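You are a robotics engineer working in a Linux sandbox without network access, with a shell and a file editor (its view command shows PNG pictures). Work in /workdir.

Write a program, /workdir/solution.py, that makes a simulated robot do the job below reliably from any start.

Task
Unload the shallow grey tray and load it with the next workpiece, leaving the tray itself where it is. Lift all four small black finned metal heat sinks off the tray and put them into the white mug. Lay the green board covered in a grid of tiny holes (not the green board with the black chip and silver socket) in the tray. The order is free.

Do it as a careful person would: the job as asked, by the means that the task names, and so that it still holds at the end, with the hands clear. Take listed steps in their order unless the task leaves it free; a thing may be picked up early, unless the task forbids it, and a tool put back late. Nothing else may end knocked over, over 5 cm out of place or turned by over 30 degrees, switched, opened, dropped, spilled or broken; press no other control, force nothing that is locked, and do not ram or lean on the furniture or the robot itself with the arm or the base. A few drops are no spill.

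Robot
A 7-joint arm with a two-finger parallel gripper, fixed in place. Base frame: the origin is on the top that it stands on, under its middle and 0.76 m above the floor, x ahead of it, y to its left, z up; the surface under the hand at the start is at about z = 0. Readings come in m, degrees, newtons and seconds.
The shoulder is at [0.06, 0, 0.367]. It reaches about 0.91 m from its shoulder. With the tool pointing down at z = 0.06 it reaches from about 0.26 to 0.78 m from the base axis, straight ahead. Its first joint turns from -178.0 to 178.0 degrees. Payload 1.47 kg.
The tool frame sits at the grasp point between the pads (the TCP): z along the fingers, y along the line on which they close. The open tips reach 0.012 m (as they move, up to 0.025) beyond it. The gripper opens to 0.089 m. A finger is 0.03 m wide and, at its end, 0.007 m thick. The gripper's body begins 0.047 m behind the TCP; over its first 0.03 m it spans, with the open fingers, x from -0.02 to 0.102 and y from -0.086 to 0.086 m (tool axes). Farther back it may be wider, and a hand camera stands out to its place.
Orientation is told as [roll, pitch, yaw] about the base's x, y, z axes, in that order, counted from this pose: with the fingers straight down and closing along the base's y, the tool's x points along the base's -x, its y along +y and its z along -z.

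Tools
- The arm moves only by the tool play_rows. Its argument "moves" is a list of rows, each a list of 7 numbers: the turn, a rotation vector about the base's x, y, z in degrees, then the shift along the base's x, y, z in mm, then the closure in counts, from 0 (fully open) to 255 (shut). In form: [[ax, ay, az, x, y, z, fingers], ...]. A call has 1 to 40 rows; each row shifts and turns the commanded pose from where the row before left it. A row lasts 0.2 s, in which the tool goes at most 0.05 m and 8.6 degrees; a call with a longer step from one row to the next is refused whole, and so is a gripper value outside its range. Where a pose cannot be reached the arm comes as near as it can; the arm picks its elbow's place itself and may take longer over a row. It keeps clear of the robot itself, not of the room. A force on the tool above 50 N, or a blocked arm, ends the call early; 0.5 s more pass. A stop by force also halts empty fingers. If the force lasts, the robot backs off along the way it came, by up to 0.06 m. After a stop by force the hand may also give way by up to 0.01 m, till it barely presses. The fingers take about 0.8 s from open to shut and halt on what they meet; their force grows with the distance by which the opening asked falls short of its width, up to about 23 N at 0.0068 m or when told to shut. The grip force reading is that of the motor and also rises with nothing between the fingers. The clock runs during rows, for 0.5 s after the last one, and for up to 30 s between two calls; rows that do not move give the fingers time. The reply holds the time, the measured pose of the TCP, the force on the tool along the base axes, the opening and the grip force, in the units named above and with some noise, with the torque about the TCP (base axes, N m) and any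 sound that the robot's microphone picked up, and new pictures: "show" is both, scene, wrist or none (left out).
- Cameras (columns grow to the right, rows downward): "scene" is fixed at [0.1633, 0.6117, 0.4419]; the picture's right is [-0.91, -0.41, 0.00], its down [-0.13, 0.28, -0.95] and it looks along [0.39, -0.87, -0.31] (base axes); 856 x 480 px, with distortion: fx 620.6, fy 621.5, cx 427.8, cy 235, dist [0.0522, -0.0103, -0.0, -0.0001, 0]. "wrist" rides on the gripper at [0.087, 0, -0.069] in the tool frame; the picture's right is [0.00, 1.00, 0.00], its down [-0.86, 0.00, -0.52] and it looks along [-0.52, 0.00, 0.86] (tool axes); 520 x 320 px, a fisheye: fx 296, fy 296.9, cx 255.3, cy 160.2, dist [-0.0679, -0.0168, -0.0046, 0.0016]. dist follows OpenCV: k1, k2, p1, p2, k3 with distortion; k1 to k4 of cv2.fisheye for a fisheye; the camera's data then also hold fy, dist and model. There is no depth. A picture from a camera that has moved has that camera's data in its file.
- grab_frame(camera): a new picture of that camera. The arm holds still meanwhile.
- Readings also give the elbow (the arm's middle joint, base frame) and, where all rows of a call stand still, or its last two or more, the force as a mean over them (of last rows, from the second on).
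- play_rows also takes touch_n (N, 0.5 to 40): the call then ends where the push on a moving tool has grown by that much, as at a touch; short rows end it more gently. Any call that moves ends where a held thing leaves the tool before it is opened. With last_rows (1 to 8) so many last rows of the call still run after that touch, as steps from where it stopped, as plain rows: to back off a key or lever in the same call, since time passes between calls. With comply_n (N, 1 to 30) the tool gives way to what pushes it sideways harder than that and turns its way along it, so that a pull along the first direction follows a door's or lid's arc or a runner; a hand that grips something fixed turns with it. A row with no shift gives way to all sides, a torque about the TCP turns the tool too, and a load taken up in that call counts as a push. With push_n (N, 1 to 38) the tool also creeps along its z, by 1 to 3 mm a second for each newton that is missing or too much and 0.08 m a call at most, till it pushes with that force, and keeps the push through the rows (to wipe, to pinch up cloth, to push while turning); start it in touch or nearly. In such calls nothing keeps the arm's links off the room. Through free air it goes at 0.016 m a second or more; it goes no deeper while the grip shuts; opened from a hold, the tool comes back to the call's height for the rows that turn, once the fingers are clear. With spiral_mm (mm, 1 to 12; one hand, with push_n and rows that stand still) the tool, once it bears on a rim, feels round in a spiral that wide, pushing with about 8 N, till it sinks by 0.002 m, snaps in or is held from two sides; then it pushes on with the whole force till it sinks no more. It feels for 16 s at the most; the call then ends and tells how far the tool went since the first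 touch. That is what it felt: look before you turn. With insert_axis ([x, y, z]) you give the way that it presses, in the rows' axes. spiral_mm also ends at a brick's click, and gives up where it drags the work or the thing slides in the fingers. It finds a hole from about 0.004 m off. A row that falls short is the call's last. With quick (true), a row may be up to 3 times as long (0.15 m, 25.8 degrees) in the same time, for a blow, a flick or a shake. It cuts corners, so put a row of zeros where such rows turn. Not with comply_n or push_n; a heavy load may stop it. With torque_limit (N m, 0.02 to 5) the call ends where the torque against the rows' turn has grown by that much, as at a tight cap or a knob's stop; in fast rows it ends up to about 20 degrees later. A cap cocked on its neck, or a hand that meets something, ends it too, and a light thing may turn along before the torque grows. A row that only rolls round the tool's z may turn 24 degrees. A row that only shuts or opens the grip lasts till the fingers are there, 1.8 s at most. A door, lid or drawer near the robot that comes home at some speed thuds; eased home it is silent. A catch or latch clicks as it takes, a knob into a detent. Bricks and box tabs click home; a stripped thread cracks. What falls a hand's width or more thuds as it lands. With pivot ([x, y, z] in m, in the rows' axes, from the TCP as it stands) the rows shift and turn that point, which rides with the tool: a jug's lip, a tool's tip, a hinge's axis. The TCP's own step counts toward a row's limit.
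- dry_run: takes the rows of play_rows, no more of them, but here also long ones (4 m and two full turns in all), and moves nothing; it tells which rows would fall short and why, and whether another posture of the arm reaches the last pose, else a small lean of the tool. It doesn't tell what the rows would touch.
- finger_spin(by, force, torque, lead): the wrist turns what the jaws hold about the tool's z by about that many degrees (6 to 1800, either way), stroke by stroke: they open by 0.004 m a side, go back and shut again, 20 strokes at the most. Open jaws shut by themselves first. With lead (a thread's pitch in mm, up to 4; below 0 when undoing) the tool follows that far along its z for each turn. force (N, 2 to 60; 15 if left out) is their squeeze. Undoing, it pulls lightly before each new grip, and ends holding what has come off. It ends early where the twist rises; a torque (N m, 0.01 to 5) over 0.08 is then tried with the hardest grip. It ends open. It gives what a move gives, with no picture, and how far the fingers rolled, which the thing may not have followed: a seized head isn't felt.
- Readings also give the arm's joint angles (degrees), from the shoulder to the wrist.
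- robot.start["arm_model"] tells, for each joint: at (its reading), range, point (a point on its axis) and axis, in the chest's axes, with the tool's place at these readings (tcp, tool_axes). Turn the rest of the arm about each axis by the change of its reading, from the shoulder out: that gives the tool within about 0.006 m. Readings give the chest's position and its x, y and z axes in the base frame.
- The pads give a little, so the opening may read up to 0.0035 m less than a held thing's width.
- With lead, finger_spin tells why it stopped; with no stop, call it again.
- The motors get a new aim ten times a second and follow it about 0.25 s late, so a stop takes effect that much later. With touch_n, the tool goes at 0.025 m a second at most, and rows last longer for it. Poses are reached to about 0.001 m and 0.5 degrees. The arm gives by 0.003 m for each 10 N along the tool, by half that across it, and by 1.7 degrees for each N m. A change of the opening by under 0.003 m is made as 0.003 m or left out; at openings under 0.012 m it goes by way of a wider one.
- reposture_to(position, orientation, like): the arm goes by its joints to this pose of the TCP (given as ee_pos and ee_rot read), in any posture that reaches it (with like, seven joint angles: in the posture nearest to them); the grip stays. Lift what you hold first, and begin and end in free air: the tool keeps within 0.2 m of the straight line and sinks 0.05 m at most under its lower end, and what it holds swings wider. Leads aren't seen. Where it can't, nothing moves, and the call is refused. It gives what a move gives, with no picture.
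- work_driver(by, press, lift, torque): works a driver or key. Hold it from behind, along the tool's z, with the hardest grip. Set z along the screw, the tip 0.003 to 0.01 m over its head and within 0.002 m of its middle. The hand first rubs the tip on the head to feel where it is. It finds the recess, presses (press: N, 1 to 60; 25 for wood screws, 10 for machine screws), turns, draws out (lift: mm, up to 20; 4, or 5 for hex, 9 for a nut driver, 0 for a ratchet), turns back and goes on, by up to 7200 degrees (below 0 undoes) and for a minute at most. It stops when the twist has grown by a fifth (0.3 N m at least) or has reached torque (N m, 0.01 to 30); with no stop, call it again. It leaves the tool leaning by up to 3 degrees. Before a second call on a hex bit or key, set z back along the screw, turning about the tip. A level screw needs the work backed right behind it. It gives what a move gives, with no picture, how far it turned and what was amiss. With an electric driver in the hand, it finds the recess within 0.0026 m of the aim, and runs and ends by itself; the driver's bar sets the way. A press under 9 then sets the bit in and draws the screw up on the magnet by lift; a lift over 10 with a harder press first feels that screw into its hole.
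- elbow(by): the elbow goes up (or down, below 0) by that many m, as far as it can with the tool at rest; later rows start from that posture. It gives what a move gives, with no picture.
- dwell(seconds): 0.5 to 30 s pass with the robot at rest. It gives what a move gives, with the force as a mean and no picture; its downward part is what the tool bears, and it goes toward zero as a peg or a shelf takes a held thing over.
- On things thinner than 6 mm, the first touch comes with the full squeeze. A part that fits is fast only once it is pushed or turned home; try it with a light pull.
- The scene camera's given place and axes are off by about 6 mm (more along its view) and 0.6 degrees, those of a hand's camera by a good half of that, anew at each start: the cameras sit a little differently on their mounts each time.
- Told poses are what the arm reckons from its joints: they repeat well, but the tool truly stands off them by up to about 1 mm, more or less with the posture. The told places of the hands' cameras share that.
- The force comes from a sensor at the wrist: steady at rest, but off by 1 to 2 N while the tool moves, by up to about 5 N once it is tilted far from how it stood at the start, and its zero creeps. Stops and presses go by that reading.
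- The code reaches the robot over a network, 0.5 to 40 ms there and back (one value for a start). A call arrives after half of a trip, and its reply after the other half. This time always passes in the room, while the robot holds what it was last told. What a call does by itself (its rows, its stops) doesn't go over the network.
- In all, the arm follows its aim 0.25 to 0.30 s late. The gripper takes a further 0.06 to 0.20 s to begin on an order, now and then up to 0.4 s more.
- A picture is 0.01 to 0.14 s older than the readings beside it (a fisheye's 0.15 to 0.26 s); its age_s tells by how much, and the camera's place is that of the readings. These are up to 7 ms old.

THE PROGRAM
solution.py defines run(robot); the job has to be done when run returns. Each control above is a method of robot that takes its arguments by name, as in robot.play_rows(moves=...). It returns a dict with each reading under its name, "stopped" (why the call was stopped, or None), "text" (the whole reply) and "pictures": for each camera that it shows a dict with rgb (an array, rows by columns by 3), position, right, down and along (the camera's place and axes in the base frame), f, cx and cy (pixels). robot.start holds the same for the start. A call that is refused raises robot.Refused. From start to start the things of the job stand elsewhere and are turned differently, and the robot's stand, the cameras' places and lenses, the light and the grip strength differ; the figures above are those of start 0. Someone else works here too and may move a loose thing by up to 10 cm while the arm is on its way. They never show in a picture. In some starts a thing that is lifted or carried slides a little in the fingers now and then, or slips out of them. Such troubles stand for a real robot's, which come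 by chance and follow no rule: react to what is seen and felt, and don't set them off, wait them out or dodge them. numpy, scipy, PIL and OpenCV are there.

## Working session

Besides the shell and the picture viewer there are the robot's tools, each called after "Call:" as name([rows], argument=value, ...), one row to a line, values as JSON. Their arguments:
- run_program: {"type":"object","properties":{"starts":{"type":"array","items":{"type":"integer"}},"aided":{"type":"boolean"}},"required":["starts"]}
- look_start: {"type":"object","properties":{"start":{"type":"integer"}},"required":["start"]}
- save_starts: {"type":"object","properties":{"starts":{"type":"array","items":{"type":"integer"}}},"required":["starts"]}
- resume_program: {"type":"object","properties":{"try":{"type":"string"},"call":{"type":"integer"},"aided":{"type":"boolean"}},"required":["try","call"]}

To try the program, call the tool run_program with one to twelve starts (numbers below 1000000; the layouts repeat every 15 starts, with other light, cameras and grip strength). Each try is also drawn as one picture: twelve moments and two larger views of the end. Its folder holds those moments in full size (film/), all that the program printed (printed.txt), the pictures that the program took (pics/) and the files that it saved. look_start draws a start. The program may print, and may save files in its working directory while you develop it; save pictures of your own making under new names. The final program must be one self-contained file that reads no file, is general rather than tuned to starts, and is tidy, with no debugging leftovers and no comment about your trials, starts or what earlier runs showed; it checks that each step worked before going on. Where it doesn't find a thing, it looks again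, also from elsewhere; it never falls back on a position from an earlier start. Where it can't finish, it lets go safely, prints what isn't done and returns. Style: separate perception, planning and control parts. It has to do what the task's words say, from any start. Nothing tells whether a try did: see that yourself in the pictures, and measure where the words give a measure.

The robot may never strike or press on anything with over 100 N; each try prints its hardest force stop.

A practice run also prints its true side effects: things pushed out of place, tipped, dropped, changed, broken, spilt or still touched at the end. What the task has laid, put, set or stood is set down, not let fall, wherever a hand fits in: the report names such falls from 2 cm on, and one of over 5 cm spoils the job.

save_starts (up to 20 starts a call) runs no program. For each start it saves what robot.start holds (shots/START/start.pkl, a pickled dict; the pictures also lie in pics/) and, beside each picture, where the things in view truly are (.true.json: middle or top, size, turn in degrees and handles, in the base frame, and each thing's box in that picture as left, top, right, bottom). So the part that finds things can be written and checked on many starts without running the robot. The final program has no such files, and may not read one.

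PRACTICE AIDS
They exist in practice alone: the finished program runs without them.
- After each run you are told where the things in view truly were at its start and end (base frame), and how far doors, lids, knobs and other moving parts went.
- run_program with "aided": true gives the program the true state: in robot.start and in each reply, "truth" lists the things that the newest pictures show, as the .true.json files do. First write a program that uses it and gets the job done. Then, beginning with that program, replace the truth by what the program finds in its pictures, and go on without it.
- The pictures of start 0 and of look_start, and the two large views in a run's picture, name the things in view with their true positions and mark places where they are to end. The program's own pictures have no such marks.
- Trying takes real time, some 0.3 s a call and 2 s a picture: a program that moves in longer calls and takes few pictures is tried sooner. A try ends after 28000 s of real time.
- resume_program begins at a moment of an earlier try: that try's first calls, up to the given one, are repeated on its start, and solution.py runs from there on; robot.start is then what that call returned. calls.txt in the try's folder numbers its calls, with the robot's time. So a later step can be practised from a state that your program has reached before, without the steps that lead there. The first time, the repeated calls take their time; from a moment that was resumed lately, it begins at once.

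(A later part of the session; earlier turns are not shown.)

```bash
cd /workdir && cat src/23_relief.py src/24_board.py src/30_kin.py
```

```text
# ---------------------------------------------------------------------------
# Perception: whatever else lies about
# ---------------------------------------------------------------------------

def relief(pictures, centre, half_width):
    """Points on the edges in the first picture, at the heights where the others show them too."""
    view = PlanView(pictures[0], at_height(centre, 0.0), half_width, 0.001)
    eye, heights = pictures[0].camera.position, np.arange(-0.004, 0.07, 0.0015)
    rays = (eye - view.points) / eye[2]

    def local(image):
        return cv2.GaussianBlur(image, (0, 0), 2.5)

    first = view.image(pictures[0].light)
    variance = local(first ** 2) - local(first) ** 2

    def likeness(picture, height):
        pixels = picture.project(view.points + height * rays)
        other = picture.read(picture.light, pixels)
        mean = local(other)
        shared = local(first * other) - local(first) * mean
        return 2 * shared / (variance + local(other ** 2) - mean ** 2 + 2e-4) * picture.shows(pixels)

    scores = np.array([sum(likeness(p, z) for p in pictures[1:]) for z in heights]) / (len(pictures) - 1)
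    best = heights[scores.argmax(axis=0)]
    rival = np.where(np.abs(heights[:, None, None] - best) > 0.008, scores, 0).max(axis=0)
    slopes = [(1000 * cv2.Sobel(first, -1, *order)).astype(np.int16) for order in ((1, 0), (0, 1))]
    sure = (1 - scores.max(axis=0) < np.minimum(0.15, 0.6 * (1 - rival))) & view.shown
    edges = cv2.Canny(*slopes, 100, 150, L2gradient=True) > 0
    return (view.points + best[..., None] * rays)[sure & edges & (best > 0.004)]


# ---------------------------------------------------------------------------
# Perception: the perforated board (origin in the middle of its top face, pin headers along y)
# ---------------------------------------------------------------------------

BOARD_HALF = np.array([0.0265, 0.0315])
BOARD_CORNERS = box_corners(*np.outer(BOARD_HALF, [-1, 1]), [0.0])
BOARD_OUTLINE = convex_outline(1.015 * BOARD_CORNERS, 80)
BOARD_TOP = 0.0048
HEADER_X, HEADER_WIDTH, HEADER_HEIGHT = 0.025, 0.002, 0.0085
FACE_UP, FACE_DOWN = np.eye(3), turn([0, 180, 0])


def board_look(x, y, eye):
    """Brightness and greenness of the board, and where each of the two is known. The grid of
    tinned holes is too fine to resolve and shows as an even, paler field; the back is plain."""
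    def within(margin):
        return (np.abs(x) < BOARD_HALF[0] + margin) & (np.abs(y) < BOARD_HALF[1] + margin)

    if eye[2] < 0:
        return [(-1.0 * within(0.0), within(0.003)), (0.3 * within(0.0), within(0.003))]
    header = np.zeros(x.shape, bool)
    for foot in (-HEADER_X, HEADER_X):
        top = foot + (foot - eye[0]) * HEADER_HEIGHT / (eye[2] - HEADER_HEIGHT)
        header |= (x > min(foot, top) - 0.0015) & (x < max(foot, top) + 0.0015)
    x, y = np.abs(x), np.abs(y)
    parts = [header & (y < 0.026), (x < 0.0205) & (y < 0.0225),
             (x < 0.019) & (np.abs(y - 0.0265) < 0.0012), within(0.0)]
    light = np.select(parts, [-0.5, 0.0, -0.3, -0.8], -0.3)
    green = np.select(parts, [0.0, 0.17, 0.27, 0.42], 0.0)
    return [(light, (x < BOARD_HALF[0] - 0.002) & (y < BOARD_HALF[1] - 0.001)),
            (green, within(0.003))]


def board_guesses(picture, centre, radius, face):
    view = PlanView(picture, centre, radius, 0.002)
    images = [cv2.GaussianBlur(view.image(i), (0, 0), 0.7) for i in (picture.light, picture.green)]
    yaws, scores = np.arange(0, 180, 10), ([], [])
    for yaw in yaws:
        looks = board_look(*view.stencil(0.046, yaw), face[2])
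        for image, (look, known), likeness in zip(images, looks, scores):
            look = cv2.GaussianBlur(look, (0, 0), 0.9)
            kernel = known * (look - look[known].mean()) / look[known].std() / known.sum()
            variance = mean_under(image ** 2, known) - mean_under(image, known) ** 2
            likeness.append(cv2.filter2D(image, -1, kernel) / np.sqrt(np.abs(variance) + 1e-3))
    peaks = view.best(np.add(*scores), yaws, 5, 0.02) + view.best(scores[1], yaws, 2, 0.02)
    return [Pose(p.position, turn(UP * (p.yaw + offset)) @ face) for p in peaks for offset in (0, 90)]


def well_shown(picture, pixels):
    """Which cells of a grid the picture shows together with their neighbours."""
    return cv2.erode(picture.shows(pixels).astype(np.uint8), np.ones((5, 5))) > 0


def face_fit(pictures, guess, spread):
    """Move a board that lies face up till the pictures match its look best."""
    cells = plan_grid(0.038, 0.001)
    x, y = cells[..., 0], cells[..., 1]
    steps = np.diag(np.asarray(spread, float))[np.nonzero(spread)]
    pose, visible = guess, 0.0
    for blur in (2.5, 1.3):
        layers, shares = [], []
        for picture in pictures:
            shown = well_shown(picture, picture.project(pose.to_world(cells)))
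            shares.append(shown.mean())
            looks = board_look(x, y, pose.to_local(picture.camera.position))
            for image, (look, known) in zip((picture.light, picture.green), looks):
                used = known & shown
                if used.sum() < 500:
                    return Fit(guess, 0.0, 0.0)
                shading = np.linalg.qr(np.c_[np.ones(used.sum()), x[used], y[used]])[0]

                def pattern(values, used=used, shading=shading):
                    values = cv2.GaussianBlur(values, (0, 0), blur)[used]
                    values = values - shading @ (shading.T @ values)
                    return values / (np.linalg.norm(values) + 1e-6)

                layers.append((picture, image, pattern, pattern(look)))

        def misfit(change):
            points = guess.moved(change @ steps).to_world(cells)
            return np.concatenate([pattern(p.read(image, p.project(points))) - wanted
                                   for p, image, pattern, wanted in layers] + [0.03 * change])

        def slopes(change):
            return np.array([misfit(change + e) - misfit(change - e)
                             for e in 0.03 * np.eye(len(steps))]).T / 0.06

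        change = least_squares(misfit, np.zeros(len(steps)) if pose is guess else change, slopes,
                               max_nfev=10, ftol=1e-3).x
        pose, visible = guess.moved(change @ steps), min(shares)
    return Fit(pose, 1 - np.sum(misfit(change)[:-len(steps)] ** 2) / (2 * len(layers)), visible)


def back_fit(pictures, guess, spread):
    """Fit the outline of a board that lies face down; it must be plain and green inside."""
    fit = max((fit_edges(views, BOARD_OUTLINE, guess, spread, (12, 8, 5, 3, 2))
               for views in (pictures, [picture.with_green_dark() for picture in pictures])),
              key=lambda fit: fit.quality)
    picture, inside = pictures[0], fit.pose.to_world(plan_grid(0.022, 0.001))
    pixels = picture.project(inside)
    light = picture.read(picture.light, pixels)
    grain = (light - cv2.GaussianBlur(light, (0, 0), 3))[well_shown(picture, pixels)]
    plain = len(grain) > 500 and np.std(grain) < 0.05
    green = picture.typical(picture.green, inside, 75) > np.median(picture.green) + 0.065
    return replace(fit, quality=(0.3 + 0.7 * fit.quality) * (plain and green))


def board_fit(pictures, guess):
    """From several pictures, the board's lean is found too."""
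    lean = 5 * (len(pictures) > 1)
    fit = face_fit if guess.rotation[2, 2] > 0 else back_fit
    return fit(pictures, guess, [0.006, 0.006, 0.005, lean, lean, 10])


def board_is_gone(picture, board):
    """Whether a close picture shows the board's place, and the board is not there."""
    fit = board_fit([picture], board)
    aside = np.cross(fit.pose.position - board.position, unit(board.position - picture.camera.position))
    return fit.visible > 0.5 and (fit.quality < 0.5 or np.linalg.norm(aside) > 0.006)


def find_boards(picture, centre, radius, faces, least_quality=0.5):
    return ranked([board_fit([picture], guess) for face in faces
                   for guess in board_guesses(picture, centre, radius, face)], least_quality, 0.7)


def board_in(tray, picture):
    """The board's pose if it lies within the tray's walls, else None."""
    floor = picture.typical(picture.green, tray.to_world(tray_ring(-0.011, TRAY_FLOOR)), 30)
    centre = tray.position + (TRAY_FLOOR + BOARD_TOP) * UP
    for board in find_boards(picture, centre, 0.05, (FACE_UP, FACE_DOWN)):
        green = picture.typical(picture.green, board.to_world(plan_grid(0.022, 0.002)), 30)
        if green > floor + 0.05 and within_tray(tray, board.to_world(BOARD_CORNERS), 0.004):
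            return board
    return None


# ---------------------------------------------------------------------------
# Planning: the arm's reach and posture
# ---------------------------------------------------------------------------

class Kinematics:
    """The arm's joints, from the model that the robot tells."""

    def __init__(self, start):
        model = start["arm_model"]
        origin, axes = np.array(start["chest position"]), np.array(start["chest axes"])
        self.zero = np.array(model["at"])
        self.limits = np.array(model["range"], float)
        self.points = origin + np.array(model["point"]) @ axes
        self.axes = np.array([unit(a) for a in np.array(model["axis"]) @ axes])
        self.tcp = origin + np.array(model["tcp"]) @ axes
        self.tool = Rotation.from_matrix((np.array(model["tool_axes"]) @ axes).T).as_matrix()
        self.shoulder, elbow, wrist = self.points[[1, 3, 4]]
        self.span = np.linalg.norm(elbow - self.shoulder) + np.linalg.norm(wrist - elbow)
        self.hand_length = self.axes[6] @ (self.tcp - wrist)
        self.hand_offset = np.linalg.norm(np.cross(self.axes[6], self.tcp - wrist))

    def forward(self, joints):
        """The hand's pose and the elbow's place."""
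        steps = turn(self.axes * (np.asarray(joints) - self.zero)[:, None])
        rotation, shift, points = np.eye(3), np.zeros(3), []
        for point, step in zip(self.points, steps):
            points.append(rotation @ point + shift)
            shift = shift + rotation @ (point - step @ point)
            rotation = rotation @ step
        return Pose(rotation @ self.tcp + shift, rotation @ self.tool), points[3]

    def posture(self, pose, aside, distance):
        """Joints for a pose with the elbow a distance aside from the shoulder."""
        outward = bearing(pose.position - self.shoulder)
        sign = np.sign(aside @ heading(outward + 90))
        roll = wrap(outward - side_and_lean(pose.rotation)[0] - 35 * sign)
        first = np.array([outward + 50 * sign, 35, -55 * sign, 120, 40 * sign, 50, roll])

        def misfit(joints):
            hand, elbow = self.forward(joints)
            return np.r_[hand.position - pose.position,
                         0.004 * turn_vector(hand.rotation @ pose.rotation.T),
                         0.1 * ((elbow - self.shoulder) @ aside - distance)]

        low, high = self.limits.T
        return least_squares(misfit, np.clip(first, low + 1, high - 1), bounds=(low, high)).x

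    def slack(self, pose):
        """By how much the arm could stretch farther at a pose, in metres."""
        along = pose.rotation[:, 2]
        to_hand = pose.position - self.hand_length * along - self.shoulder
        across = np.linalg.norm(np.cross(to_hand, along)) - self.hand_offset
        return self.span - np.hypot(to_hand @ along, across)

    def within_reach(self, pose, pivot, outward=None, margin=0.01):
        """The pose, leant outward about a pivot as little as reaching it takes; else None."""
        outward = bearing(pivot - self.shoulder) if outward is None else outward
        for amount in range(0, 46):
            leant = pose.turned_about(pivot, lean_towards(outward, amount))
            if self.slack(leant) > margin:
                return leant
        return None
```

```bash
cd /workdir && cat src/32_plan.py src/40_control.py
```

```text
# ---------------------------------------------------------------------------
# Planning: views and grasps
# ---------------------------------------------------------------------------

class Bench:
    """The directions at the workplace: ahead from the shoulder to the tray, and front, across
    that towards the open room, where the scene camera stands."""

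    def __init__(self, shoulder, tray, scene_camera):
        self.ahead = bearing(tray - shoulder)
        self.handed = np.sign((scene_camera - shoulder) @ heading(self.ahead + 90))
        self.front = self.ahead + 90 * self.handed

    def awkwardness(self, camera_side):
        """Least with the hand camera towards the front, where it has room; the wrist's
        range ends a little beyond that."""
        angle = self.handed * wrap(camera_side - self.ahead)
        return abs(angle - 65) / 90 + 10 * (angle > 118 or angle < -135)


def view_pose(mount, target, camera_side, distance, slant):
    """The hand's pose that aims its camera at a target, slant degrees off the vertical."""
    built_in = np.degrees(np.arccos(mount.rotation[2, 2]))
    rotation = hand_rotation(camera_side, lean_towards(camera_side, built_in - slant))
    return Pose(target - rotation @ (mount.position + distance * mount.rotation[:, 2]), rotation)


def clearance(hand, opening, obstacles):
    """The gap between points and the room that the hand sweeps as it comes down to a pose and
    shuts, a few stray points left aside."""
    local = hand.to_local(obstacles)
    x, y, z = local[:, 0], np.abs(local[:, 1]), local[:, 2]
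    half, tip = opening / 2, finger_reach(opening)
    parts = [(-0.015, 0.015, half + 0.007, tip),
             (-0.015, 0.015, half + 0.0135, tip - 0.010),
             (-0.018, 0.018, half + 0.035, tip - 0.046),
             (-0.040, 0.102, half + 0.050, -0.047)]
    gaps = np.min([np.max([x0 - x, x - x1, y - y1, z - z1], axis=0)
                   for x0, x1, y1, z1 in parts], axis=0)
    return np.partition(gaps, 3)[3]


def obstacle_points(tray, mug, sinks):
    rings = [tray.to_world(tray_ring(-margin, TRAY_RIM)) for margin in (0.0, 0.004)]
    rings += [mug.to_world(circle(MUG_RADIUS, z)) for z in np.linspace(0.015, MUG_HEIGHT, 9)]
    block = box_corners(*np.outer(SINK_HALF, np.linspace(-1, 1, 5)))
    return np.concatenate(rings + [sink.to_world(block) for sink in sinks])


def outside_of(pose, half_size, points):
    return points[np.any(np.abs(pose.to_local(points)) > half_size, axis=1)]


@dataclass(frozen=True)
class Grasp:
    """widths bound the opening at which the fingers hold the thing; held is its pose in them."""
    pose: Pose
    opening: float
    widths: tuple
    cost: float
    held: Pose


def sink_grasps(sink, obstacles, bench, kinematics):
    """Grasps across the heat sink's upper part; those at the front of the bench come first."""
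    *level_axes, upright_axis = np.argsort(np.abs(sink.rotation[2]))
    top = sink.position + SINK_HALF[upright_axis] * UP
    for axis, end, askew in product(level_axes, (90, 270), (0, -22, 22)):
        side = bearing(sink.rotation[:, axis]) + end + askew
        closing = heading(side + 90)
        mismatch = np.degrees(np.arccos(min(1.0, abs(closing @ sink.rotation[:, axis]))))
        for gap, depth, lean in product((0.007, 0.004), (0.012, 0.007), (0, -22, 22)):
            opening = 2 * (sink_extent(sink, closing) + gap)
            pose = Pose(top + (finger_reach(opening) - depth) * UP, hand_rotation(side))
            pivot = top - depth / 2 * UP
            pose = kinematics.within_reach(pose.turned_about(pivot, lean_towards(side, lean)), pivot)
            if pose is not None:
                crowding = max(0.0, 0.003 - clearance(pose, opening, obstacles)) / 0.001
                cost = (crowding + bench.awkwardness(side) + abs(lean) / 20 + mismatch / 12
                        - 60 * (gap + depth) - 5 * top @ heading(bench.front))
                widths = (0.012, 2 * sink_extent(sink, closing) + 0.002)
                yield Grasp(pose, opening, widths, cost, sink.seen_from(pose))


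def board_holds(board, bench):
    """Ways to hold the board: the point to grasp in its frame, the hand's x and z, the width
    and a cost. A pin header is pinched a little askew, so that the closing pads swing the board
    towards the front, out from under what lies behind it. Its ends do if no header is at hand."""
    normal, across = board.rotation[:, 2], board.rotation[:, 1]
    for offset, end in product((0.0, -0.014, 0.014, -0.027, 0.027), (-1, 1)):
        cost = abs(offset) / 0.015
        for x in (-HEADER_X, HEADER_X) if normal[2] > 0 else ():
            hold = np.array([x, offset, HEADER_HEIGHT])
            twist = 5 * np.sign(np.cross(board.rotation @ hold, heading(bench.front))[2])
            yield hold, turn(-twist * normal) @ (end * across), -normal, HEADER_WIDTH, cost
        along = end * unit(np.cross(across, UP))
        down = end * np.cross(across, along)
        yield np.array([offset, 0.0, 0.0]), along, down, 2 * BOARD_HALF[1], cost + 8


def board_grasps(board, obstacles, bench, kinematics):
    for hold, along, down, width, cost in board_holds(board, bench):
        top, opening, depth = board.to_world(hold), width + 0.012, finger_reach(width) - 0.0075
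        upright = Pose(top, np.array([along, np.cross(down, along), down]).T).backed(depth)
        outward = bearing(top - kinematics.shoulder)
        askew = wrap(board.yaw - outward, 180)
        pose = kinematics.within_reach(upright, top, outward + askew * (abs(askew) < 30), 0.008)
        if pose is not None:
            crowding = max(0.0, 0.002 - clearance(pose, opening, obstacles)) / 0.001
            uneven = width * abs(pose.rotation[:, 1] @ down) / 0.004
            cost += (crowding + uneven + bench.awkwardness(bearing(along))
                     - 10 * kinematics.slack(upright))
            rotation = board.seen_from(pose).squared(np.array([0, 1, 0]), 45).rotation
            widths = (max(width - 0.003, 0.0012), width + 0.004)
            yield Grasp(pose, opening, widths, cost, Pose(depth * UP - rotation @ hold, rotation))


def way_out(board, obstacles, bench):
    """A short shift after which the board can go straight up past what overhangs it."""
    slides = [distance * heading(bench.front + angle)
              for distance, angle in product((0.007, 0.015, 0.03, 0.045), range(0, 360, 30))]
    above = obstacles[:, 2] - board.position[2]

    def hits(slide, headroom):
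        within = np.abs(board.shifted(slide).to_local(obstacles)[:, :2]) < BOARD_HALF + 0.002
        return np.sum(np.all(within, axis=1) & (above > 0.003) & (above < headroom))

    return 0.004 * UP + min(slides, key=lambda slide: hits(slide / 2, 0.013) + hits(slide, np.inf)
                            + 1000 * np.linalg.norm(slide - slides[0]))


def laying_pose(tray, held, bench):
    """The hand's pose that lays a board, held as given, in the middle of the tray: as flat as
    it can without leaning too far."""
    hands = [side_and_lean(turn(UP * (tray.yaw + angle)) @ face @ held.rotation.T)
             for angle in (90, 270) for face in [FACE_UP if held.rotation[2, 2] < 0 else FACE_DOWN]]
    side, lean = min(hands, key=lambda hand: bench.awkwardness(hand[0]))
    rotation = hand_rotation(side, lean * 40 / max(np.linalg.norm(lean), 40))
    return Pose(tray.position + (TRAY_FLOOR + BOARD_TOP) * UP - rotation @ held.position, rotation)


# ---------------------------------------------------------------------------
# Control
# ---------------------------------------------------------------------------

MOUNT_DOUBT = 0.004


class Setback(Exception):
    """A step did not work; it may be tried again."""


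class Slipped(Setback):
    """What the hand held has left it."""


def hand_pose(readings):
    rotation = Rotation.from_euler("xyz", readings["ee_rot"], degrees=True).as_matrix()
    return Pose(np.array(readings["ee_pos"], float), rotation @ TOOL_DOWN)


class Arm:
    """Moves of the hand and its fingers, each checked against the readings."""

    def __init__(self, robot):
        self.robot, self.readings = robot, robot.start
        self.kinematics = Kinematics(robot.start)
        self.closure = 0
        self.held_width = None

    @property
    def pose(self):
        return hand_pose(self.readings)

    @property
    def opening(self):
        return self.readings["opening"]

    def rows_to(self, goal, step):
        """A straight way to a pose; the hand rolls the way that keeps its wrist in range."""
        here = self.pose
        (side, lean), (goal_side, goal_lean) = map(side_and_lean, (here.rotation, goal.rotation))
        roll = wrap(goal_side - side)
        sweep = wrap(bearing(goal.position) - bearing(here.position))
        wrist = self.readings["joint angles"][6] + sweep - roll
        if abs(wrist) > 185:
            roll += 360 * np.sign(wrist)
        shift = goal.position - here.position
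        count = int(max(np.linalg.norm(shift) / step,
                        (abs(roll) + np.linalg.norm(goal_lean - lean)) / 8)) + 1
        rotations = [hand_rotation(side + roll * t, lean + (goal_lean - lean) * t)
                     for t in np.linspace(0, 1, count + 1)]
        return [[*turn_vector(b @ a.T).tolist(), *(1000 * shift / count).tolist(), self.closure]
                for a, b in zip(rotations, rotations[1:])]

    def play(self, rows, **options):
        """Run rows; tells whether they were stopped."""
        for first in range(0, len(rows), 40):
            self.readings = self.robot.play_rows(moves=rows[first:first + 40], **options)
            self.check_hold()
            if self.readings["stopped"]:
                return True
        return False

    def check_hold(self):
        if self.held_width is None:
            return
        gone = "left the tool" in (self.readings["stopped"] or "")
        if gone or self.opening < 0.5 * self.held_width:
            self.held_width = None
            raise Slipped("it slipped out of the fingers")

    def move(self, goal, step=0.04):
        """Go to a pose through free air."""
        for tolerance in (0.003, 0.008):
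            if self.play(self.rows_to(goal, step)):
                raise Setback(f"the arm was stopped: {self.readings['stopped']}")
            if np.linalg.norm(goal.position - self.pose.position) < tolerance:
                return
        raise Setback("the arm can't reach the place")

    def travel(self, goal, height, step=0.04):
        """Go to a pose, keeping above a height on the way."""
        here = self.pose
        if flat_distance(here.position, goal.position) > 0.03:
            for pose in (here, goal):
                if pose.position[2] < height - 0.01:
                    self.move(Pose(at_height(pose.position, height), pose.rotation), step)
        self.move(goal, step)

    def feel(self, goal, force, step=0.004):
        """Go slowly towards a pose till something is touched; tells how much of the way is left."""
        self.play(self.rows_to(goal, step), touch_n=force)
        return float(np.linalg.norm(goal.position - self.pose.position))

    def set_opening(self, width):
        self.held_width = None
        closure = int(np.clip(round(255 * (1 - width / 0.0895)), 0, 255)) if width < FULL_OPENING else 0
        if closure != self.closure:
            self.closure = closure
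            self.play([[0, 0, 0, 0, 0, 0, closure]])

    def grip(self, least, most):
        """Shut the fingers; tells whether they hold something of such a width."""
        self.set_opening(0.0)
        if least < self.opening < most:
            self.held_width = self.opening
        return self.held_width is not None

    def rest(self):
        self.readings = self.robot.dwell(seconds=0.5)
        self.check_hold()

    def swing_elbow(self, aside):
        """Keep the elbow out to one side, where it is clear of things above the bench."""
        shoulder = self.kinematics.shoulder
        wanted = 0.125 + min(0.0, (self.pose.position - shoulder) @ aside / 2)
        swung = (np.array(self.readings["elbow"]) - shoulder) @ aside > wanted - 0.045
        if not swung and self.kinematics.slack(self.pose) > 0.1:
            joints = self.kinematics.posture(self.pose, aside, wanted)
            self.readings = self.robot.reposture_to(
                position=self.readings["ee_pos"], orientation=self.readings["ee_rot"],
                like=joints.tolist())


class Cameras:
    """Takes pictures, with the hand camera's place corrected once it has been measured."""

    def __init__(self, arm):
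        self.arm = arm
        self.mount = told_camera(arm.robot.start["pictures"]["wrist"]).seen_from(arm.pose)
        self.shift, self.frames = None, []

    def grab(self, name):
        return self.arm.robot.grab_frame(camera=name)["pictures"][name]

    def scene(self):
        data = self.grab("scene")
        return Picture(data, told_camera(data), MOUNT_DOUBT)

    def hand(self, held_corners=None):
        self.arm.rest()
        data, hand = self.grab("wrist"), self.arm.pose
        if self.shift is None and self.arm.opening > FULL_OPENING - 0.001:
            self.frames.append((data, hand))
            self.shift = camera_shift(self.frames) if len(self.frames) >= 3 else None
        camera = told_camera(data)
        picture = (Picture(data, camera, MOUNT_DOUBT) if self.shift is None
                   else Picture(data, camera.shifted(camera.rotation @ self.shift)))
        for corners in finger_boxes(self.arm.opening) + ([] if held_corners is None else [held_corners]):
            picture.hide(hand.to_world(corners))
        return picture
```

```bash
cd /workdir && cat src/50_job.py; cat dev/build.sh dev/inject.sh; cat /tmp/p.py
```

```text
# ---------------------------------------------------------------------------
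# The job
# ---------------------------------------------------------------------------

SINK_COUNT = 4
HIGH, CLEAR, LOW = 0.155, 0.115, 0.09
NO_POINTS = np.empty((0, 3))
HELD_SINK = box_corners((-0.017, 0.017), (-0.016, 0.016), (0.008, 0.040))


class Job:
    def __init__(self, robot):
        self.arm = Arm(robot)
        self.cameras = Cameras(self.arm)
        self.kinematics = self.arm.kinematics
        self.bench = self.tray = self.mug = None
        self.first_picture = self.held = self.refuge = self.laid_board = None
        self.sinks_in_mug, self.tray_empty = 0, False
        self.slips, self.misses, self.setbacks = [], [], 0

    # Looking

    def look(self, target, side, distance, slant):
        pose = view_pose(self.cameras.mount, target, side, distance, slant)
        pose = self.kinematics.within_reach(pose, target, margin=0.02)
        if pose is None:
            raise Setback("the arm can't reach a place to look from")
        if self.arm.held_width is None:
            self.arm.set_opening(FULL_OPENING)
        self.arm.travel(pose, HIGH)
        if self.bench is not None:
            self.arm.swing_elbow(heading(self.bench.front))
        return self.cameras.hand()

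    def look_down(self, place, distance):
        """Look from as steeply above as can be done with the wrist well bent."""
        shoulder = self.kinematics.shoulder
        slant = np.clip(100 * (0.82 - flat_distance(place, shoulder)), 0, 28)
        return self.look(place, bearing(place - shoulder), distance, slant)

    def survey(self, picture):
        """The picture just taken and two more from places a little apart, for seeing depth."""
        pictures, first = [picture], self.arm.pose
        for angle in (self.bench.ahead + 180, self.bench.front):
            self.arm.move(first.shifted(0.04 * heading(angle)))
            pictures.append(self.cameras.hand())
        return pictures

    def discover_tray(self):
        """Find the tray in the scene picture or by looking round, and confirm it from above."""
        shoulder, scene = self.kinematics.shoulder, self.cameras.scene()
        facing = bearing(self.arm.pose.position - shoulder)
        places = [tray.position for tray in find_trays(scene, np.zeros(3), 0.85)[:2]]
        places += [shoulder + 0.48 * heading(facing + angle) for angle in (0, 30, -30)]
        for place in places:
            place = at_height(place, 0.0)
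            trays = find_trays(self.look(place, bearing(place - shoulder), 0.33, 20), place, 0.3)
            if trays:
                self.tray = trays[0]
                self.bench = Bench(shoulder, self.tray.position, scene.camera.position)
                return
        raise Setback("the tray was not found")

    def look_at_tray(self):
        """Find the tray again, looking across it; gives the picture."""
        for distance, offset in ((0.26, 0.0), (0.33, 0.0), (0.33, 0.1), (0.33, -0.1)):
            side = self.bench.ahead + wrap(self.tray.yaw + 90 - self.bench.ahead, 180)
            target = self.tray.position + offset * heading(self.bench.ahead)
            picture = self.look(target, side, distance, 23)
            trays = find_trays(picture, self.tray.position, 0.2, self.tray)
            if trays:
                moved = flat_distance(trays[0].position, self.tray.position) > 0.03
                self.tray = trays[0].at_height(0.0)
                if not moved:
                    return picture
        raise Setback("the tray was not found again")

    def measure_camera(self):
        """Show the open fingers against different backgrounds, till the camera is measured."""
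        for angle in (-45, 45, -90, 0, 90):
            if self.cameras.shift is None:
                target = self.tray.position + 0.08 * heading(self.bench.ahead)
                self.look(target, self.bench.ahead + angle, 0.28, 15)

    def discover_mug(self):
        """Find the mug roughly, in the scene picture or else from above the tray."""
        mugs = find_mugs(self.cameras.scene(), self.tray.position, 0.5)
        for offset in (0.1, 0.25, -0.05):
            if not mugs:
                target = (self.tray.position + offset * heading(self.bench.ahead)
                          - 0.15 * heading(self.bench.front))
                mugs = find_mugs(self.look(target, self.bench.front, 0.33, 35), target, 0.3)
        if not mugs:
            raise Setback("the mug was not found")
        self.mug = mugs[0].at_height(0.0)

    def prepare(self):
        self.discover_tray()
        self.look_at_tray()
        self.measure_camera()
        self.discover_mug()

    # Grasping

    def untried(self, grasps):
        """The best grasp, counting against those that have missed at this place."""
        def cost(grasp):
            return grasp.cost + 2.5 * sum(
                flat_distance(miss.position, grasp.pose.position) < 0.012
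                and np.trace(miss.rotation.T @ grasp.pose.rotation) > 2.5 for miss in self.misses)

        best = min(grasps, key=cost, default=None)
        if best is None:
            raise Setback("it lies out of reach")
        return best

    def give_up(self, grasp, reason):
        self.misses.append(grasp.pose)
        self.arm.set_opening(grasp.opening)
        self.arm.move(grasp.pose.backed(0.1), 0.02)
        raise Setback(reason)

    def approach(self, grasp):
        """Come down along the fingers to just short of the grasp."""
        self.arm.travel(grasp.pose.backed(0.1), HIGH)
        self.arm.set_opening(grasp.opening)
        if self.arm.feel(grasp.pose.backed(0.03), 4.0, 0.005) > 0.005:
            self.give_up(grasp, "something is in the hand's way")

    def take(self, grasp, refuge):
        """Grasp a thing; refuge is where the hand can set it down should anything go amiss."""
        if self.arm.feel(grasp.pose, 3.0, 0.003) > 0.008 or not self.arm.grip(*grasp.widths):
            self.give_up(grasp, "the grasp missed")
        self.held, self.refuge = grasp.held, refuge

    # The heat sinks

    def search_sinks(self, picture, in_tray):
        """Search closely for heat sinks that may have fallen anywhere; gives them and the clutter
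        round them. One counts if its place in the tray's picture is black within the tray or
        has grown darker, or else if it fits very well."""
        def is_sink(fit):
            place = fit.pose.position
            darker = brightness_at(self.first_picture, place) - brightness_at(picture, place)
            return darker > 0.6 or black_on(self.tray, picture, place) or fit.quality > 0.88

        places = darkened_places(self.first_picture, picture, at_height(self.tray.position, 0.015), 0.3)
        places += [sink.position for sink in in_tray] + self.slips[::-1] + [self.tray.position]
        for place, side in product(places, (self.bench.front, self.bench.ahead)):
            place = at_height(place, 0.015)
            pictures = self.survey(self.look(place, side, 0.22, 22))
            fits = [fit for fit in loose_sink_fits(pictures, place) if is_sink(fit)
                    and flat_distance(fit.pose.position, self.mug.position) > MUG_RADIUS]
            sinks = [settled(sink, self.tray) for sink in ranked(fits, 0.55, 0.6)]
            if sinks:
                return sinks, relief(pictures, place, 0.12)
        return in_tray, NO_POINTS

    def pick_sink(self, sinks, clutter):
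        """Take whichever heat sink is easiest to get at."""
        grasps = []
        for sink in sinks:
            obstacles = np.r_[obstacle_points(self.tray, self.mug, [s for s in sinks if s is not sink]),
                              outside_of(sink, SINK_HALF + 0.004, clutter)]
            grasps += sink_grasps(sink, obstacles, self.bench, self.kinematics)
        grasp = self.untried(grasps)
        self.approach(grasp)
        sink = grasp.held.placed_in(grasp.pose)
        seen = sink_seen_again(self.cameras.hand(), sink)
        if seen is None:
            self.give_up(grasp, "the heat sink is no longer where it was seen")
        closing = grasp.pose.rotation[:, 1]
        offset = (seen.position - sink.position) @ closing * closing
        self.take(replace(grasp, pose=grasp.pose.shifted(offset)), grasp.pose)
        self.arm.move(self.arm.pose.backed(0.04), 0.008)

    def over_mug(self, height):
        pose = Pose(at_height(self.mug.position, height), hand_rotation(self.bench.front))
        pose = self.kinematics.within_reach(pose, at_height(self.mug.position, MUG_HEIGHT), margin=0.005)
        if pose is None:
            raise Setback("the mug stands out of reach")
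        return pose

    def aim_at_mug(self):
        """Bring the hand over the mug as it stands now."""
        for _ in range(5):
            self.arm.travel(self.over_mug(HIGH), HIGH, 0.03)
            mugs = find_mugs(self.cameras.hand(HELD_SINK), self.mug.position, 0.15)
            if not mugs:
                self.arm.move(self.arm.pose.shifted(0.12 * heading(self.bench.front)), 0.03)
                self.discover_mug()
                continue
            moved = flat_distance(mugs[0].position, self.mug.position) > 0.015
            self.mug = mugs[0].at_height(0.0)
            if not moved:
                return
        raise Setback("the mug was not found under the hand")

    def put_sink_in_mug(self):
        """Lower the heat sink as deep as the hand fits in, and let go of it there."""
        for _ in range(3):
            self.aim_at_mug()
            self.arm.move(self.over_mug(0.14), 0.015)
            self.arm.feel(self.over_mug(0.074), 2.0)
            fit = mug_fit(self.cameras.hand(HELD_SINK), self.mug)
            inside = (self.arm.pose.position[2] < 0.103 and fit.quality > 0.35
                      and flat_distance(fit.pose.position, self.arm.pose.position) < 0.02)
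            if inside:
                self.arm.set_opening(self.arm.opening + 0.0045)
                self.sinks_in_mug += 1
            self.arm.move(self.over_mug(HIGH), 0.02)
            if inside:
                return
        raise Setback("the hand did not get into the mug")

    def unload_one(self):
        """Tells whether there may be more to do."""
        picture = self.look_at_tray()
        self.first_picture = self.first_picture or picture
        sinks, clutter = sinks_on(self.tray, picture), NO_POINTS
        self.tray_empty = not sinks
        if (sinks and self.setbacks > 1) or (not sinks and self.sinks_in_mug < SINK_COUNT):
            sinks, clutter = self.search_sinks(picture, sinks)
        if sinks:
            self.pick_sink(sinks, clutter)
            self.put_sink_in_mug()
        return bool(sinks)

    # The board

    def locate_board(self):
        """Search the bench for the board; gives its pose and close pictures of it."""
        ahead, front = heading(self.bench.ahead), heading(self.bench.front)
        places = self.slips[-1:] + [self.tray.position + along * ahead + across * front for along, across
                                    in ((0.28, 0), (0.05, 0), (0.38, 0), (0.25, -0.08), (-0.1, 0))]
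        faces = (FACE_UP, FACE_DOWN) if self.slips else (FACE_UP,)
        for place in places:
            place = at_height(place, 0.012)
            likely = find_boards(self.look_down(place, 0.3), place, 0.26, faces, 0.62)[:2]
            for spot in [at_height(board.position, 0.012) for board in likely] or [place]:
                pictures = self.survey(self.look_down(spot, 0.21))
                boards = ranked([board_fit(pictures, board) for picture in pictures
                                 for board in find_boards(picture, spot, 0.12, faces)[:2]], 0.68, 0.75)
                if boards:
                    return boards[0], pictures
        raise Setback("the perforated board was not found")

    def pick_board(self):
        board, pictures = self.locate_board()
        clutter = outside_of(board, np.r_[BOARD_HALF + 0.006, 0.012], relief(pictures, board.position, 0.1))
        obstacles = np.r_[obstacle_points(self.tray, self.mug, []), clutter]
        grasp = self.untried(board_grasps(board.squared(UP, 8), obstacles, self.bench, self.kinematics))
        self.arm.move(grasp.pose.backed(0.1))
        fit = board_fit([pictures[0], self.cameras.hand()], board)
        if fit.quality < 0.6:
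            self.give_up(grasp, "the board is no longer where it was seen")
        board = fit.pose.squared(UP, 8)
        grasp = self.untried(board_grasps(board, obstacles, self.bench, self.kinematics))
        self.approach(grasp)
        if board_is_gone(self.cameras.hand(), board):
            self.give_up(grasp, "the board is no longer where it was seen")
        self.take(grasp, laying_pose(self.tray, grasp.held, self.bench))
        self.arm.move(self.arm.pose.shifted(way_out(board, obstacles, self.bench)), 0.004)
        self.arm.move(self.arm.pose.at_height(LOW), 0.012)

    def lay_board(self):
        corners = self.held.to_world(box_corners(*np.outer(BOARD_HALF + 0.004, [-1, 1]), [-0.01, 0.01]))
        pose = laying_pose(self.tray, self.held, self.bench)
        for aside, height in ((0.0, LOW), (0.0, HIGH), (0.1, HIGH), (-0.1, HIGH)):
            self.arm.travel(pose.shifted(aside * heading(self.bench.ahead)).at_height(height), LOW, 0.025)
            picture = self.cameras.hand(corners)
            trays = (ranked([tray_fit(picture, self.tray)], 0.55, 0.3)
                     or find_trays(picture, self.tray.position, 0.12))
            if trays:
                self.tray = trays[0].at_height(0.0)
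                break
        else:
            raise Setback("the tray was not found again")
        pose = laying_pose(self.tray, self.held, self.bench)
        self.arm.travel(pose.shifted(0.025 * UP), LOW, 0.02)
        self.arm.feel(pose.shifted(-0.008 * UP), 2.0, 0.002)
        self.arm.set_opening(self.arm.opening + 0.0095)
        self.arm.move(self.arm.pose.backed(0.1), 0.02)

    def load_board(self):
        """Tells whether there may be more to do."""
        picture = self.look_at_tray()
        self.laid_board = board_in(self.tray, picture)
        if self.laid_board is None:
            self.pick_board()
            self.lay_board()
        return self.laid_board is None

    # Keeping at it

    def repeat(self, step, tries):
        """Run a step till it has no more to do, going on after setbacks."""
        self.slips, self.misses, self.setbacks = [], [], 0
        for _ in range(tries):
            try:
                if not step():
                    return
                self.setbacks = 0
            except (Setback, self.arm.robot.Refused) as setback:
                print(f"Setback: {setback}.")
                self.setbacks += 1
                if isinstance(setback, Slipped):
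                    self.slips.append(self.arm.pose.position)
                self.get_clear()
                self.let_go()

    def get_clear(self):
        pose = self.arm.pose
        if pose.position[2] < CLEAR:
            with suppress(Setback):
                self.arm.play(self.arm.rows_to(pose.backed(CLEAR - pose.position[2]), 0.02))

    def let_go(self):
        """Set down whatever is still in the hand."""
        if self.arm.held_width is None:
            return
        with suppress(Setback):
            self.arm.travel(self.refuge.at_height(LOW), HIGH, 0.025)
        with suppress(Setback):
            self.arm.feel(self.arm.pose.at_height(self.refuge.position[2] - 0.005), 2.0)
        self.arm.set_opening(self.arm.opening + 0.008)
        self.get_clear()

    def report(self):
        if self.sinks_in_mug < SINK_COUNT:
            print(f"Not done: only {self.sinks_in_mug} heat sinks are known to be in the mug.")
        if self.laid_board is None:
            print("Not done: the perforated board is not in the tray.")
        elif self.laid_board.rotation[2, 2] < 0:
            print("The perforated board is in the tray, but it lies face down.")


def run(robot):
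    job = Job(robot)
    job.repeat(job.prepare, 3)
    if job.mug is not None:
        job.repeat(job.unload_one, 18)
    if job.tray_empty:
        job.repeat(job.load_board, 8)
    job.report()
#!/bin/bash
cd /workdir; cat src/*.py > solution.py; [ "$1" = dev ] && cat dev/tail.py >> solution.py; python -c "import ast;ast.parse(open('solution.py').read())"; wc -l solution.py
#!/bin/bash
# inject.sh "(1,3,5,7)" "(1,)" seed [sinkspan] [boardspan]
cd /workdir; sed -i "s/^_DROPS=.*/_DROPS=dict(sink=$1,board=$2); _SPAN=dict(sink=${4:-(0.03,0.40)},board=${5:-(0.03,0.48)}); _SEED=$3; _AFTER=False/" dev/tail.py; dev/build.sh dev
exec(open('dev/load.py').read())
ims=[]
for name,L,err in run_logs(*sys.argv[1:]):
    k=[i for i,l in enumerate(L) if l['tag']=='survey' and L[i-1]['tag']=='locate_board'][0]
    P=[pic_of(l,err) for l in L[k-1:k+2]]; t=truth(L[k],'perforated')[0]
    b=board_fit(P,Pose.level(np.array(t['centre'])-0.002*UP,wrap(t['yaw'],180))).pose.squared(UP,8)
    start=pickle.load(open(f"shots/{int(name.split('start')[1])%15}/start.pkl",'rb')); K=Kinematics(start)
    tr=true_tray(L[2]); mug=Pose.level(mugc([m for l in L for m in truth(l,'mug')][0])); B=Bench(K.shoulder,tr.position,np.array(start['pictures']['scene']['position']))
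    R=outside_of(b,np.r_[BOARD_HALF+0.006,0.012],relief(P,b.position,0.1)); O=np.r_[obstacle_points(tr,mug,[]),R]
    G=sorted(board_grasps(b,O,B,K),key=lambda g:g.cost)
    print(name,[(round(float(g.cost),1),np.round(1000*b.to_local(g.pose.to_world([0,0,0.0175]))[:2]).astype(int).tolist(),round(1000*clearance(g.pose,g.opening,O))) for g in G[:6]])
    for p,pts in ((P[0],R[R[:,2]>0.015]),(pic_of(L[k+3],err),np.empty((0,3)))):
        im=cv2.resize(rgb8(p),None,fx=2,fy=2,interpolation=cv2.INTER_CUBIC)
        for q,z in zip(p.project(pts)*2,pts[:,2]): cv2.circle(im,tuple(map(int,q)),1,tuple(map(int,cv2.applyColorMap(np.uint8([[min(255,z*5000)]]),cv2.COLORMAP_JET)[0,0][::-1])),-1)
        ims.append(im[60:560,260:860])
sheet(ims,2)
```

```bash
cd /workdir && cat dev/load.py; cat dev/sub.py; cat dev/tail.py; ls runs; python /tmp/p.py 017_start63
```

```text
import glob,pickle,json,time,sys
for f in sorted(glob.glob('/workdir/src/*.py')): exec(compile(open(f).read(),f,'exec'))
np.set_printoptions(precision=3,suppress=True,linewidth=200)
def hand_of(s): return Pose(np.array(s['ee_pos']),Rotation.from_euler('xyz',s['ee_rot'],degrees=True).as_matrix()@TOOL_DOWN)
def pic_of(l,err=None,hide=True):
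    cam=told_camera(l['pic'])
    if l['cam']=='scene': return Picture(l['pic'],cam,0.004)
    if err is not None: cam=Pose(cam.to_world(err.position),cam.rotation@err.rotation)
    p=Picture(l['pic'],cam)
    if hide:
        for c in finger_boxes(l['state']['opening']): p.hide(hand_of(l['state']).to_world(c))
    return p
def truth(l,name): return [t for t in l['truth'] if name in t['name'] and (name!='tray' or 'top' in t)]
def rgb8(p): return np.clip(255*p.rgb**.7,0,255).astype(np.uint8)
def sheet(ims,cols,path='/tmp/c.png'):
    ims=list(ims)
    while len(ims)%cols: ims.append(ims[0]*0)
    cv2.imwrite(path,np.vstack([np.hstack(ims[i:i+cols]) for i in range(0,len(ims),cols)])[...,::-1])
def crop(p,pts,size=300,margin=12,col=(255,255,0),extra=None):
    px=p.project(pts); c=(px.min(0)+px.max(0))/2; h=(px.max(0)-px.min(0)).max()/2+margin; k=size/(2*h)
    M=np.array([[k,0,size/2-k*c[0]],[0,k,size/2-k*c[1]]]); im=cv2.warpAffine(rgb8(p),M,(size,size),flags=cv2.INTER_CUBIC)
    for q in px@M[:,:2].T+M[:,2]: cv2.circle(im,tuple(int(round(v*16)) for v in q),14,col,-1,cv2.LINE_AA,4)
    if extra: cv2.putText(im,extra,(4,16),0,.5,(255,0,255),2)
    return im
def shift_of(L):
    return Pose.level(camera_shift([(l['pic'],hand_of(l['state'])) for l in L[:4]]))
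def mugc(m): return at_height(np.array(m['centre'])-0.019*heading(m['yaw']),0)
def old_logs(): return {n:pickle.load(open(f'/workdir/runs/007_start{n}/log.pkl','rb')) for n in (0,1,3,4,5,6,7,8)}
def start_truth(n):
    T=[]
    for c in ('scene','wrist'):
        d=json.load(open(f'/workdir/shots/{n}/pics/000_{c}.true.json')); T+=d if isinstance(d,list) else d['things']
    return dict(truth=T)
def run_logs(*pats):
    for pat in pats:
        for d in sorted(glob.glob(f'/workdir/runs/{pat}')):
            L=pickle.load(open(d+'/log.pkl','rb')); W=[l for l in L if l['cam']=='wrist']
            for k in range(3,len(W)):
                s=camera_shift([(l['pic'],hand_of(l['state'])) for l in W[:k] if l['state']['opening']>0.088])
                if s is not None: break
            yield d.split('/')[-1],L,Pose.level(s)
def true_tray(l):
    T=truth(l,'tray'); return Pose.level(at_height(T[0]['top'],0),T[0]['yaw']) if T else None
def sub(p,*pairs):
    s=open(p).read()
    for a,b in zip(pairs[::2],pairs[1::2]):
        assert s.count(a)==1,(p,s.count(a),a)
        s=s.replace(a,b)
    open(p,'w').write(s)


# ---- development recorder ----
import pickle as _pk, traceback as _tb
_DROPS=dict(sink=(1,3),board=(1,)); _SPAN=dict(sink=(0.03,0.36),board=(0.25,0.46)); _SEED=23; _AFTER=False
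_LOG=[]; _EV=[]; _ST={}
def _fmt(v):
    if isinstance(v,Pose): return f"P({v.position[0]:.4f},{v.position[1]:.4f},{v.position[2]:.4f} y{v.yaw:.0f} t{np.degrees(np.arccos(np.clip(abs(v.rotation[2,2]),0,1))):.0f})"
    if isinstance(v,Fit): return f"F({_fmt(v.pose)} q{v.quality:.2f} v{v.visible:.2f})"
    if isinstance(v,(list,tuple)): return '['+' '.join(map(_fmt,v))+']'
    if isinstance(v,np.ndarray): return str(np.round(v,4)) if v.size<8 else 'arr'
    if isinstance(v,float): return f"{v:.4f}"
    if isinstance(v,Picture): return 'pic'
    if 'Grasp' in type(v).__name__: return f"G({_fmt(v.pose)} o{v.opening:.3f} c{v.cost:.2f})"
    return str(v)[:60]
def _ev(s): _EV.append(f"[{_ST.get('n',0)} t{_ST.get('s',{}).get('clock',0):.0f} p{len(_LOG)-1}] {s}")
class _Rec:
    def __init__(s,r): s.r=r; s.start=r.start; s.Refused=r.Refused; _ST['s']={k:v for k,v in r.start.items() if k!='pictures'}; _ST['n']=0
    def __getattr__(s,n):
        def f(**k):
            hit=False
            if n=='play_rows' and _ST.get('drop') is not None:
                rows=k['moves']
                if rows[0][6]<255: _ST['drop']=None
                else:
                    for i,row in enumerate(rows):
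                        _ST['drop']-=np.linalg.norm(row[3:6])/1000
                        if _ST['drop']<0:
                            c=int(255*(1-(_ST['s']['opening']+0.012)/0.0895)); hit=True; _ST['drop']=None
                            k=dict(moves=rows[:i]+[q[:6]+[c] for q in rows[i:i+2]]+[[0]*6+[c]]*3+[[0]*6+[255]]*5); break
            r=getattr(s.r,n)(**k); _ST['n']+=1
            if hit: r=dict(r,stopped='INJECTED the held thing left the tool')
            if n=='grab_frame':
                import sys; fr=sys._getframe(); names=[]
                while fr: names.append(fr.f_code.co_name); fr=fr.f_back
                tag=[x for x in names if x not in('f','grab','hand','scene','look','g','look_down')][0]
                _LOG.append(dict(tag=tag,cam=k['camera'],pic=r['pictures'][k['camera']],state=_ST['s'],truth=r.get('truth'),call=_ST['n']))
            elif 'ee_pos' in r:
                _ST['s']={a:b for a,b in r.items() if a!='pictures'}
                if r.get('stopped') or n=='reposture_to': _ev(f"{n} {(r.get('stopped') or '')[:70]} at {np.round(r['ee_pos'],3)} o={r['opening']} elbow {np.round(r['elbow'],2)}")
            return r
        return f
def _spy(owner,name):
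    o=owner[name] if isinstance(owner,dict) else getattr(owner,name)
    def g(*a,**k):
        import sys; top=sys._getframe(1).f_code.co_name
        r=o(*a,**k)
        if top not in('<listcomp>','sinks_on','find_sinks','find_mugs','find_boards','find_trays','board_in'): _ev(f"{name} -> {_fmt(r)}"+(f" o={a[0].opening}" if name=='grip' else ''))
        return r
    if isinstance(owner,dict): owner[name]=g
    else: setattr(owner,name,g)
for _n in 'tray_fit sink_seen_again sinks_on find_trays find_mugs darkened_places loose_sink_fits find_boards board_in mug_fit board_fit camera_shift way_out'.split(): _spy(globals(),_n)
for _c,_n in ((Job,'untried'),(Job,'search_sinks'),(Job,'locate_board'),(Arm,'feel'),(Arm,'grip')): _spy(_c,_n)
_grip=Arm.grip
def _grip2(s,a,b):
    ok=_grip(s,a,b); kind='sink' if 0.01<a<0.04 else 'board'; _ST[kind]=_ST.get(kind,0)+ok
    rng=_ST.setdefault('rng',np.random.default_rng(int(abs(s.robot.start['pictures']['scene']['position'][0])*1e6)+_SEED))
    if ok and _ST[kind] in _DROPS[kind]: _ST['drop']=rng.uniform(*_SPAN[kind])
    return ok
Arm.grip=_grip2
_rep=Job.report
def _rep2(s):
    _rep(s)
    if _AFTER and s.bench:
        s.look_down(s.tray.position+0.35*heading(s.bench.ahead)-0.05*heading(s.bench.front),0.3)
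Job.report=_rep2
_print=print
def print(*a): _ev('PRINT '+' '.join(map(str,a))); _print(*a)
_run=run
def run(robot):
    try: _run(_Rec(robot))
    except Exception: _ev(_tb.format_exc()); raise
    finally:
        _ev('END'); _pk.dump(_LOG,open('log.pkl','wb')); open('events.txt','w').write('\n'.join(_EV)+'\n')
003_start2
004_start2
005_start2
006_start2
007_start0
007_start1
007_start3
007_start4
007_start5
007_start6
007_start7
007_start8
008_start0
008_start1
008_start2
009_start0
009_start1
009_start2
010_start10
010_start11
010_start12
010_start13
010_start14
010_start15
010_start16
010_start17
010_start18
010_start9
011_start17
011_start3
011_start30
011_start4
011_start5
011_start6
012_start0
012_start2
012_start3
012_start4
012_start7
013_start0
013_start1
013_start10
013_start15
013_start2
013_start3
013_start4
013_start5
013_start6
013_start7
013_start8
013_start9
014_start0
014_start1
014_start2
014_start3
014_start4
014_start5
015_start1
015_start19
015_start20
015_start21
015_start22
015_start23
015_start24
015_start25
015_start26
015_start27
015_start28
015_start45
016_start46
016_start47
016_start48
016_start49
016_start50
016_start51
016_start53
016_start60
017_start50
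017_start61
017_start62
017_start63
017_start64
017_start66
017_start75
017_start90
017_start63 [(1.7, [25, 0], 2), (2.0, [-25, 14], 4), (2.6, [25, 14], 3), (2.6, [-25, 0], 1), (2.6, [25, -14], 2), (2.9, [-25, 27], 4)]
```

```bash
cd /workdir && python /tmp/p.py 015_start* 016_start* 017_start* 013_start* 2>&1 | cut -c1-200
```

```text
015_start1 [(1.1, [-25, 0], 9), (2.0, [-25, 14], 8), (2.1, [-25, -14], 2), (2.4, [-25, 0], 9), (3.3, [-25, 14], 8), (3.3, [-25, -14], 2)]
015_start19 [(2.5, [-25, 14], 3), (3.4, [-25, 27], 7), (3.6, [-25, 14], 3), (3.9, [-25, 0], 0), (4.5, [-25, 27], 7), (5.0, [-25, 0], 0)]
015_start20 [(1.1, [-25, 0], 6), (2.0, [-25, 14], 5), (2.2, [-25, -14], 2), (2.4, [-25, 0], 6), (2.9, [-25, 27], 6), (3.3, [-25, 14], 5)]
015_start21 [(1.6, [-25, 0], 6), (2.5, [-25, 14], 7), (2.6, [-25, -14], 6), (2.7, [-25, 0], 6), (3.4, [-25, 27], 4), (3.5, [-25, -27], 5)]
015_start22 [(1.1, [-25, 0], 6), (2.1, [-25, 14], 5), (2.1, [-25, -14], 2), (2.4, [-25, 0], 6), (3.3, [-25, 27], 2), (3.3, [-25, 14], 5)]
015_start23 [(1.6, [-25, 0], 6), (2.5, [-25, 14], 6), (2.7, [-25, 0], 6), (3.4, [-25, 27], 7), (3.6, [-25, 14], 6), (4.1, [-25, -14], 0)]
015_start24 [(1.1, [-25, 0], 3), (1.9, [25, 0], 2), (2.0, [-25, 14], 3), (2.4, [-25, 0], 3), (2.9, [-25, 27], 3), (3.3, [-25, 14], 3)]
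015_start25 [(1.6, [-25, 0], 3), (2.5, [-25, 14], 5), (2.7, [-25, 0], 3), (3.2, [-25, -14], 1), (3.4, [-25, 27], 6), (3.6, [-25, 14], 5)]
015_start26 [(1.2, [-25, 0], 2), (2.1, [-25, 14], 4), (2.5, [-25, 0], 2), (2.7, [-25, -14], 1), (2.9, [-25, 27], 3), (3.3, [-25, 14], 4)]
015_start27 [(1.6, [-25, 0], 6), (2.5, [-25, 14], 6), (2.7, [-25, 0], 6), (2.8, [-25, -14], 2), (3.4, [-25, 27], 7), (3.6, [-25, 14], 6)]
015_start28 [(1.6, [-25, 0], 5), (2.5, [-25, 14], 6), (2.6, [-25, -14], 4), (2.7, [-25, 0], 5), (3.4, [-25, 27], 7), (3.5, [-25, -27], 4)]
015_start45 [(5.4, [-25, 0], -3), (5.8, [25, 0], -3), (6.5, [-25, 0], -3), (6.6, [25, 14], -3), (7.1, [25, 0], -3), (7.3, [25, 27], -3)]
016_start46 [(1.1, [-25, 0], 6), (2.1, [-25, 14], 8), (2.4, [-25, 0], 6), (2.5, [-25, -14], 2), (3.3, [-25, 14], 8), (3.5, [25, 27], 2)]
016_start47 [(1.6, [-25, 0], 6), (2.5, [-25, 14], 6), (2.6, [-25, -14], 4), (2.7, [-25, 0], 6), (3.4, [-25, 27], 6), (3.5, [-25, -27], 3)]
016_start48 [(1.1, [-25, 0], 4), (2.1, [-25, 14], 6), (2.4, [-25, 0], 4), (2.5, [-25, -14], 2), (2.9, [-25, 27], 3), (3.3, [-25, 14], 6)]
016_start49 [(1.6, [-25, 0], 6), (2.5, [-25, 14], 6), (2.6, [-25, -14], 2), (2.7, [-25, 0], 6), (3.3, [-25, 27], 4), (3.6, [-25, 14], 6)]
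016_start50 [(2.0, [-25, 14], 2), (2.3, [-25, -14], 2), (2.6, [-25, 0], 1), (3.3, [-25, 14], 2), (3.4, [25, 27], 2), (3.5, [-25, -14], 2)]
016_start51 [(1.6, [-25, 0], 4), (2.5, [-25, 14], 5), (2.6, [-25, -14], 4), (2.7, [-25, 0], 4), (3.4, [-25, 27], 6), (3.6, [-25, 14], 5)]
016_start53 [(2.5, [-25, 14], 2), (3.4, [-25, 27], 6), (3.6, [-25, 14], 2), (4.0, [-25, 0], 0), (4.5, [-25, 27], 6), (5.1, [-25, 0], 0)]
016_start60 [(1.3, [-25, -14], 2), (2.4, [-25, -14], 2), (3.9, [-25, 0], -2), (5.0, [-25, 0], -2), (5.5, [25, 0], -3), (5.7, [-25, 27], -2)]
017_start50 [(1.1, [-25, 0], 3), (2.1, [-25, 14], 9), (2.1, [-25, -14], 2), (2.4, [-25, 0], 3), (2.9, [-25, 27], 2), (3.3, [-25, 14], 9)]
017_start61 [(1.1, [-25, 0], 5), (2.1, [-25, 14], 4), (2.1, [-25, -14], 2), (2.4, [-25, 0], 5), (3.3, [-25, 14], 4), (3.3, [-25, -14], 2)]
Traceback (most recent call last):
  File "/tmp/p.py", line 4, in <module>
    k=[i for i,l in enumerate(L) if l['tag']=='survey' and L[i-1]['tag']=='locate_board'][0]
      ~~~~~~~~~~~~~~~~~~~~~~~~~~~~~~~~~~~~~~~~~~~~~~~~~~~~~~~~~~~~~~~~~~~~~~~~~~~~~~~~~~~^^^
IndexError: list index out of range
```

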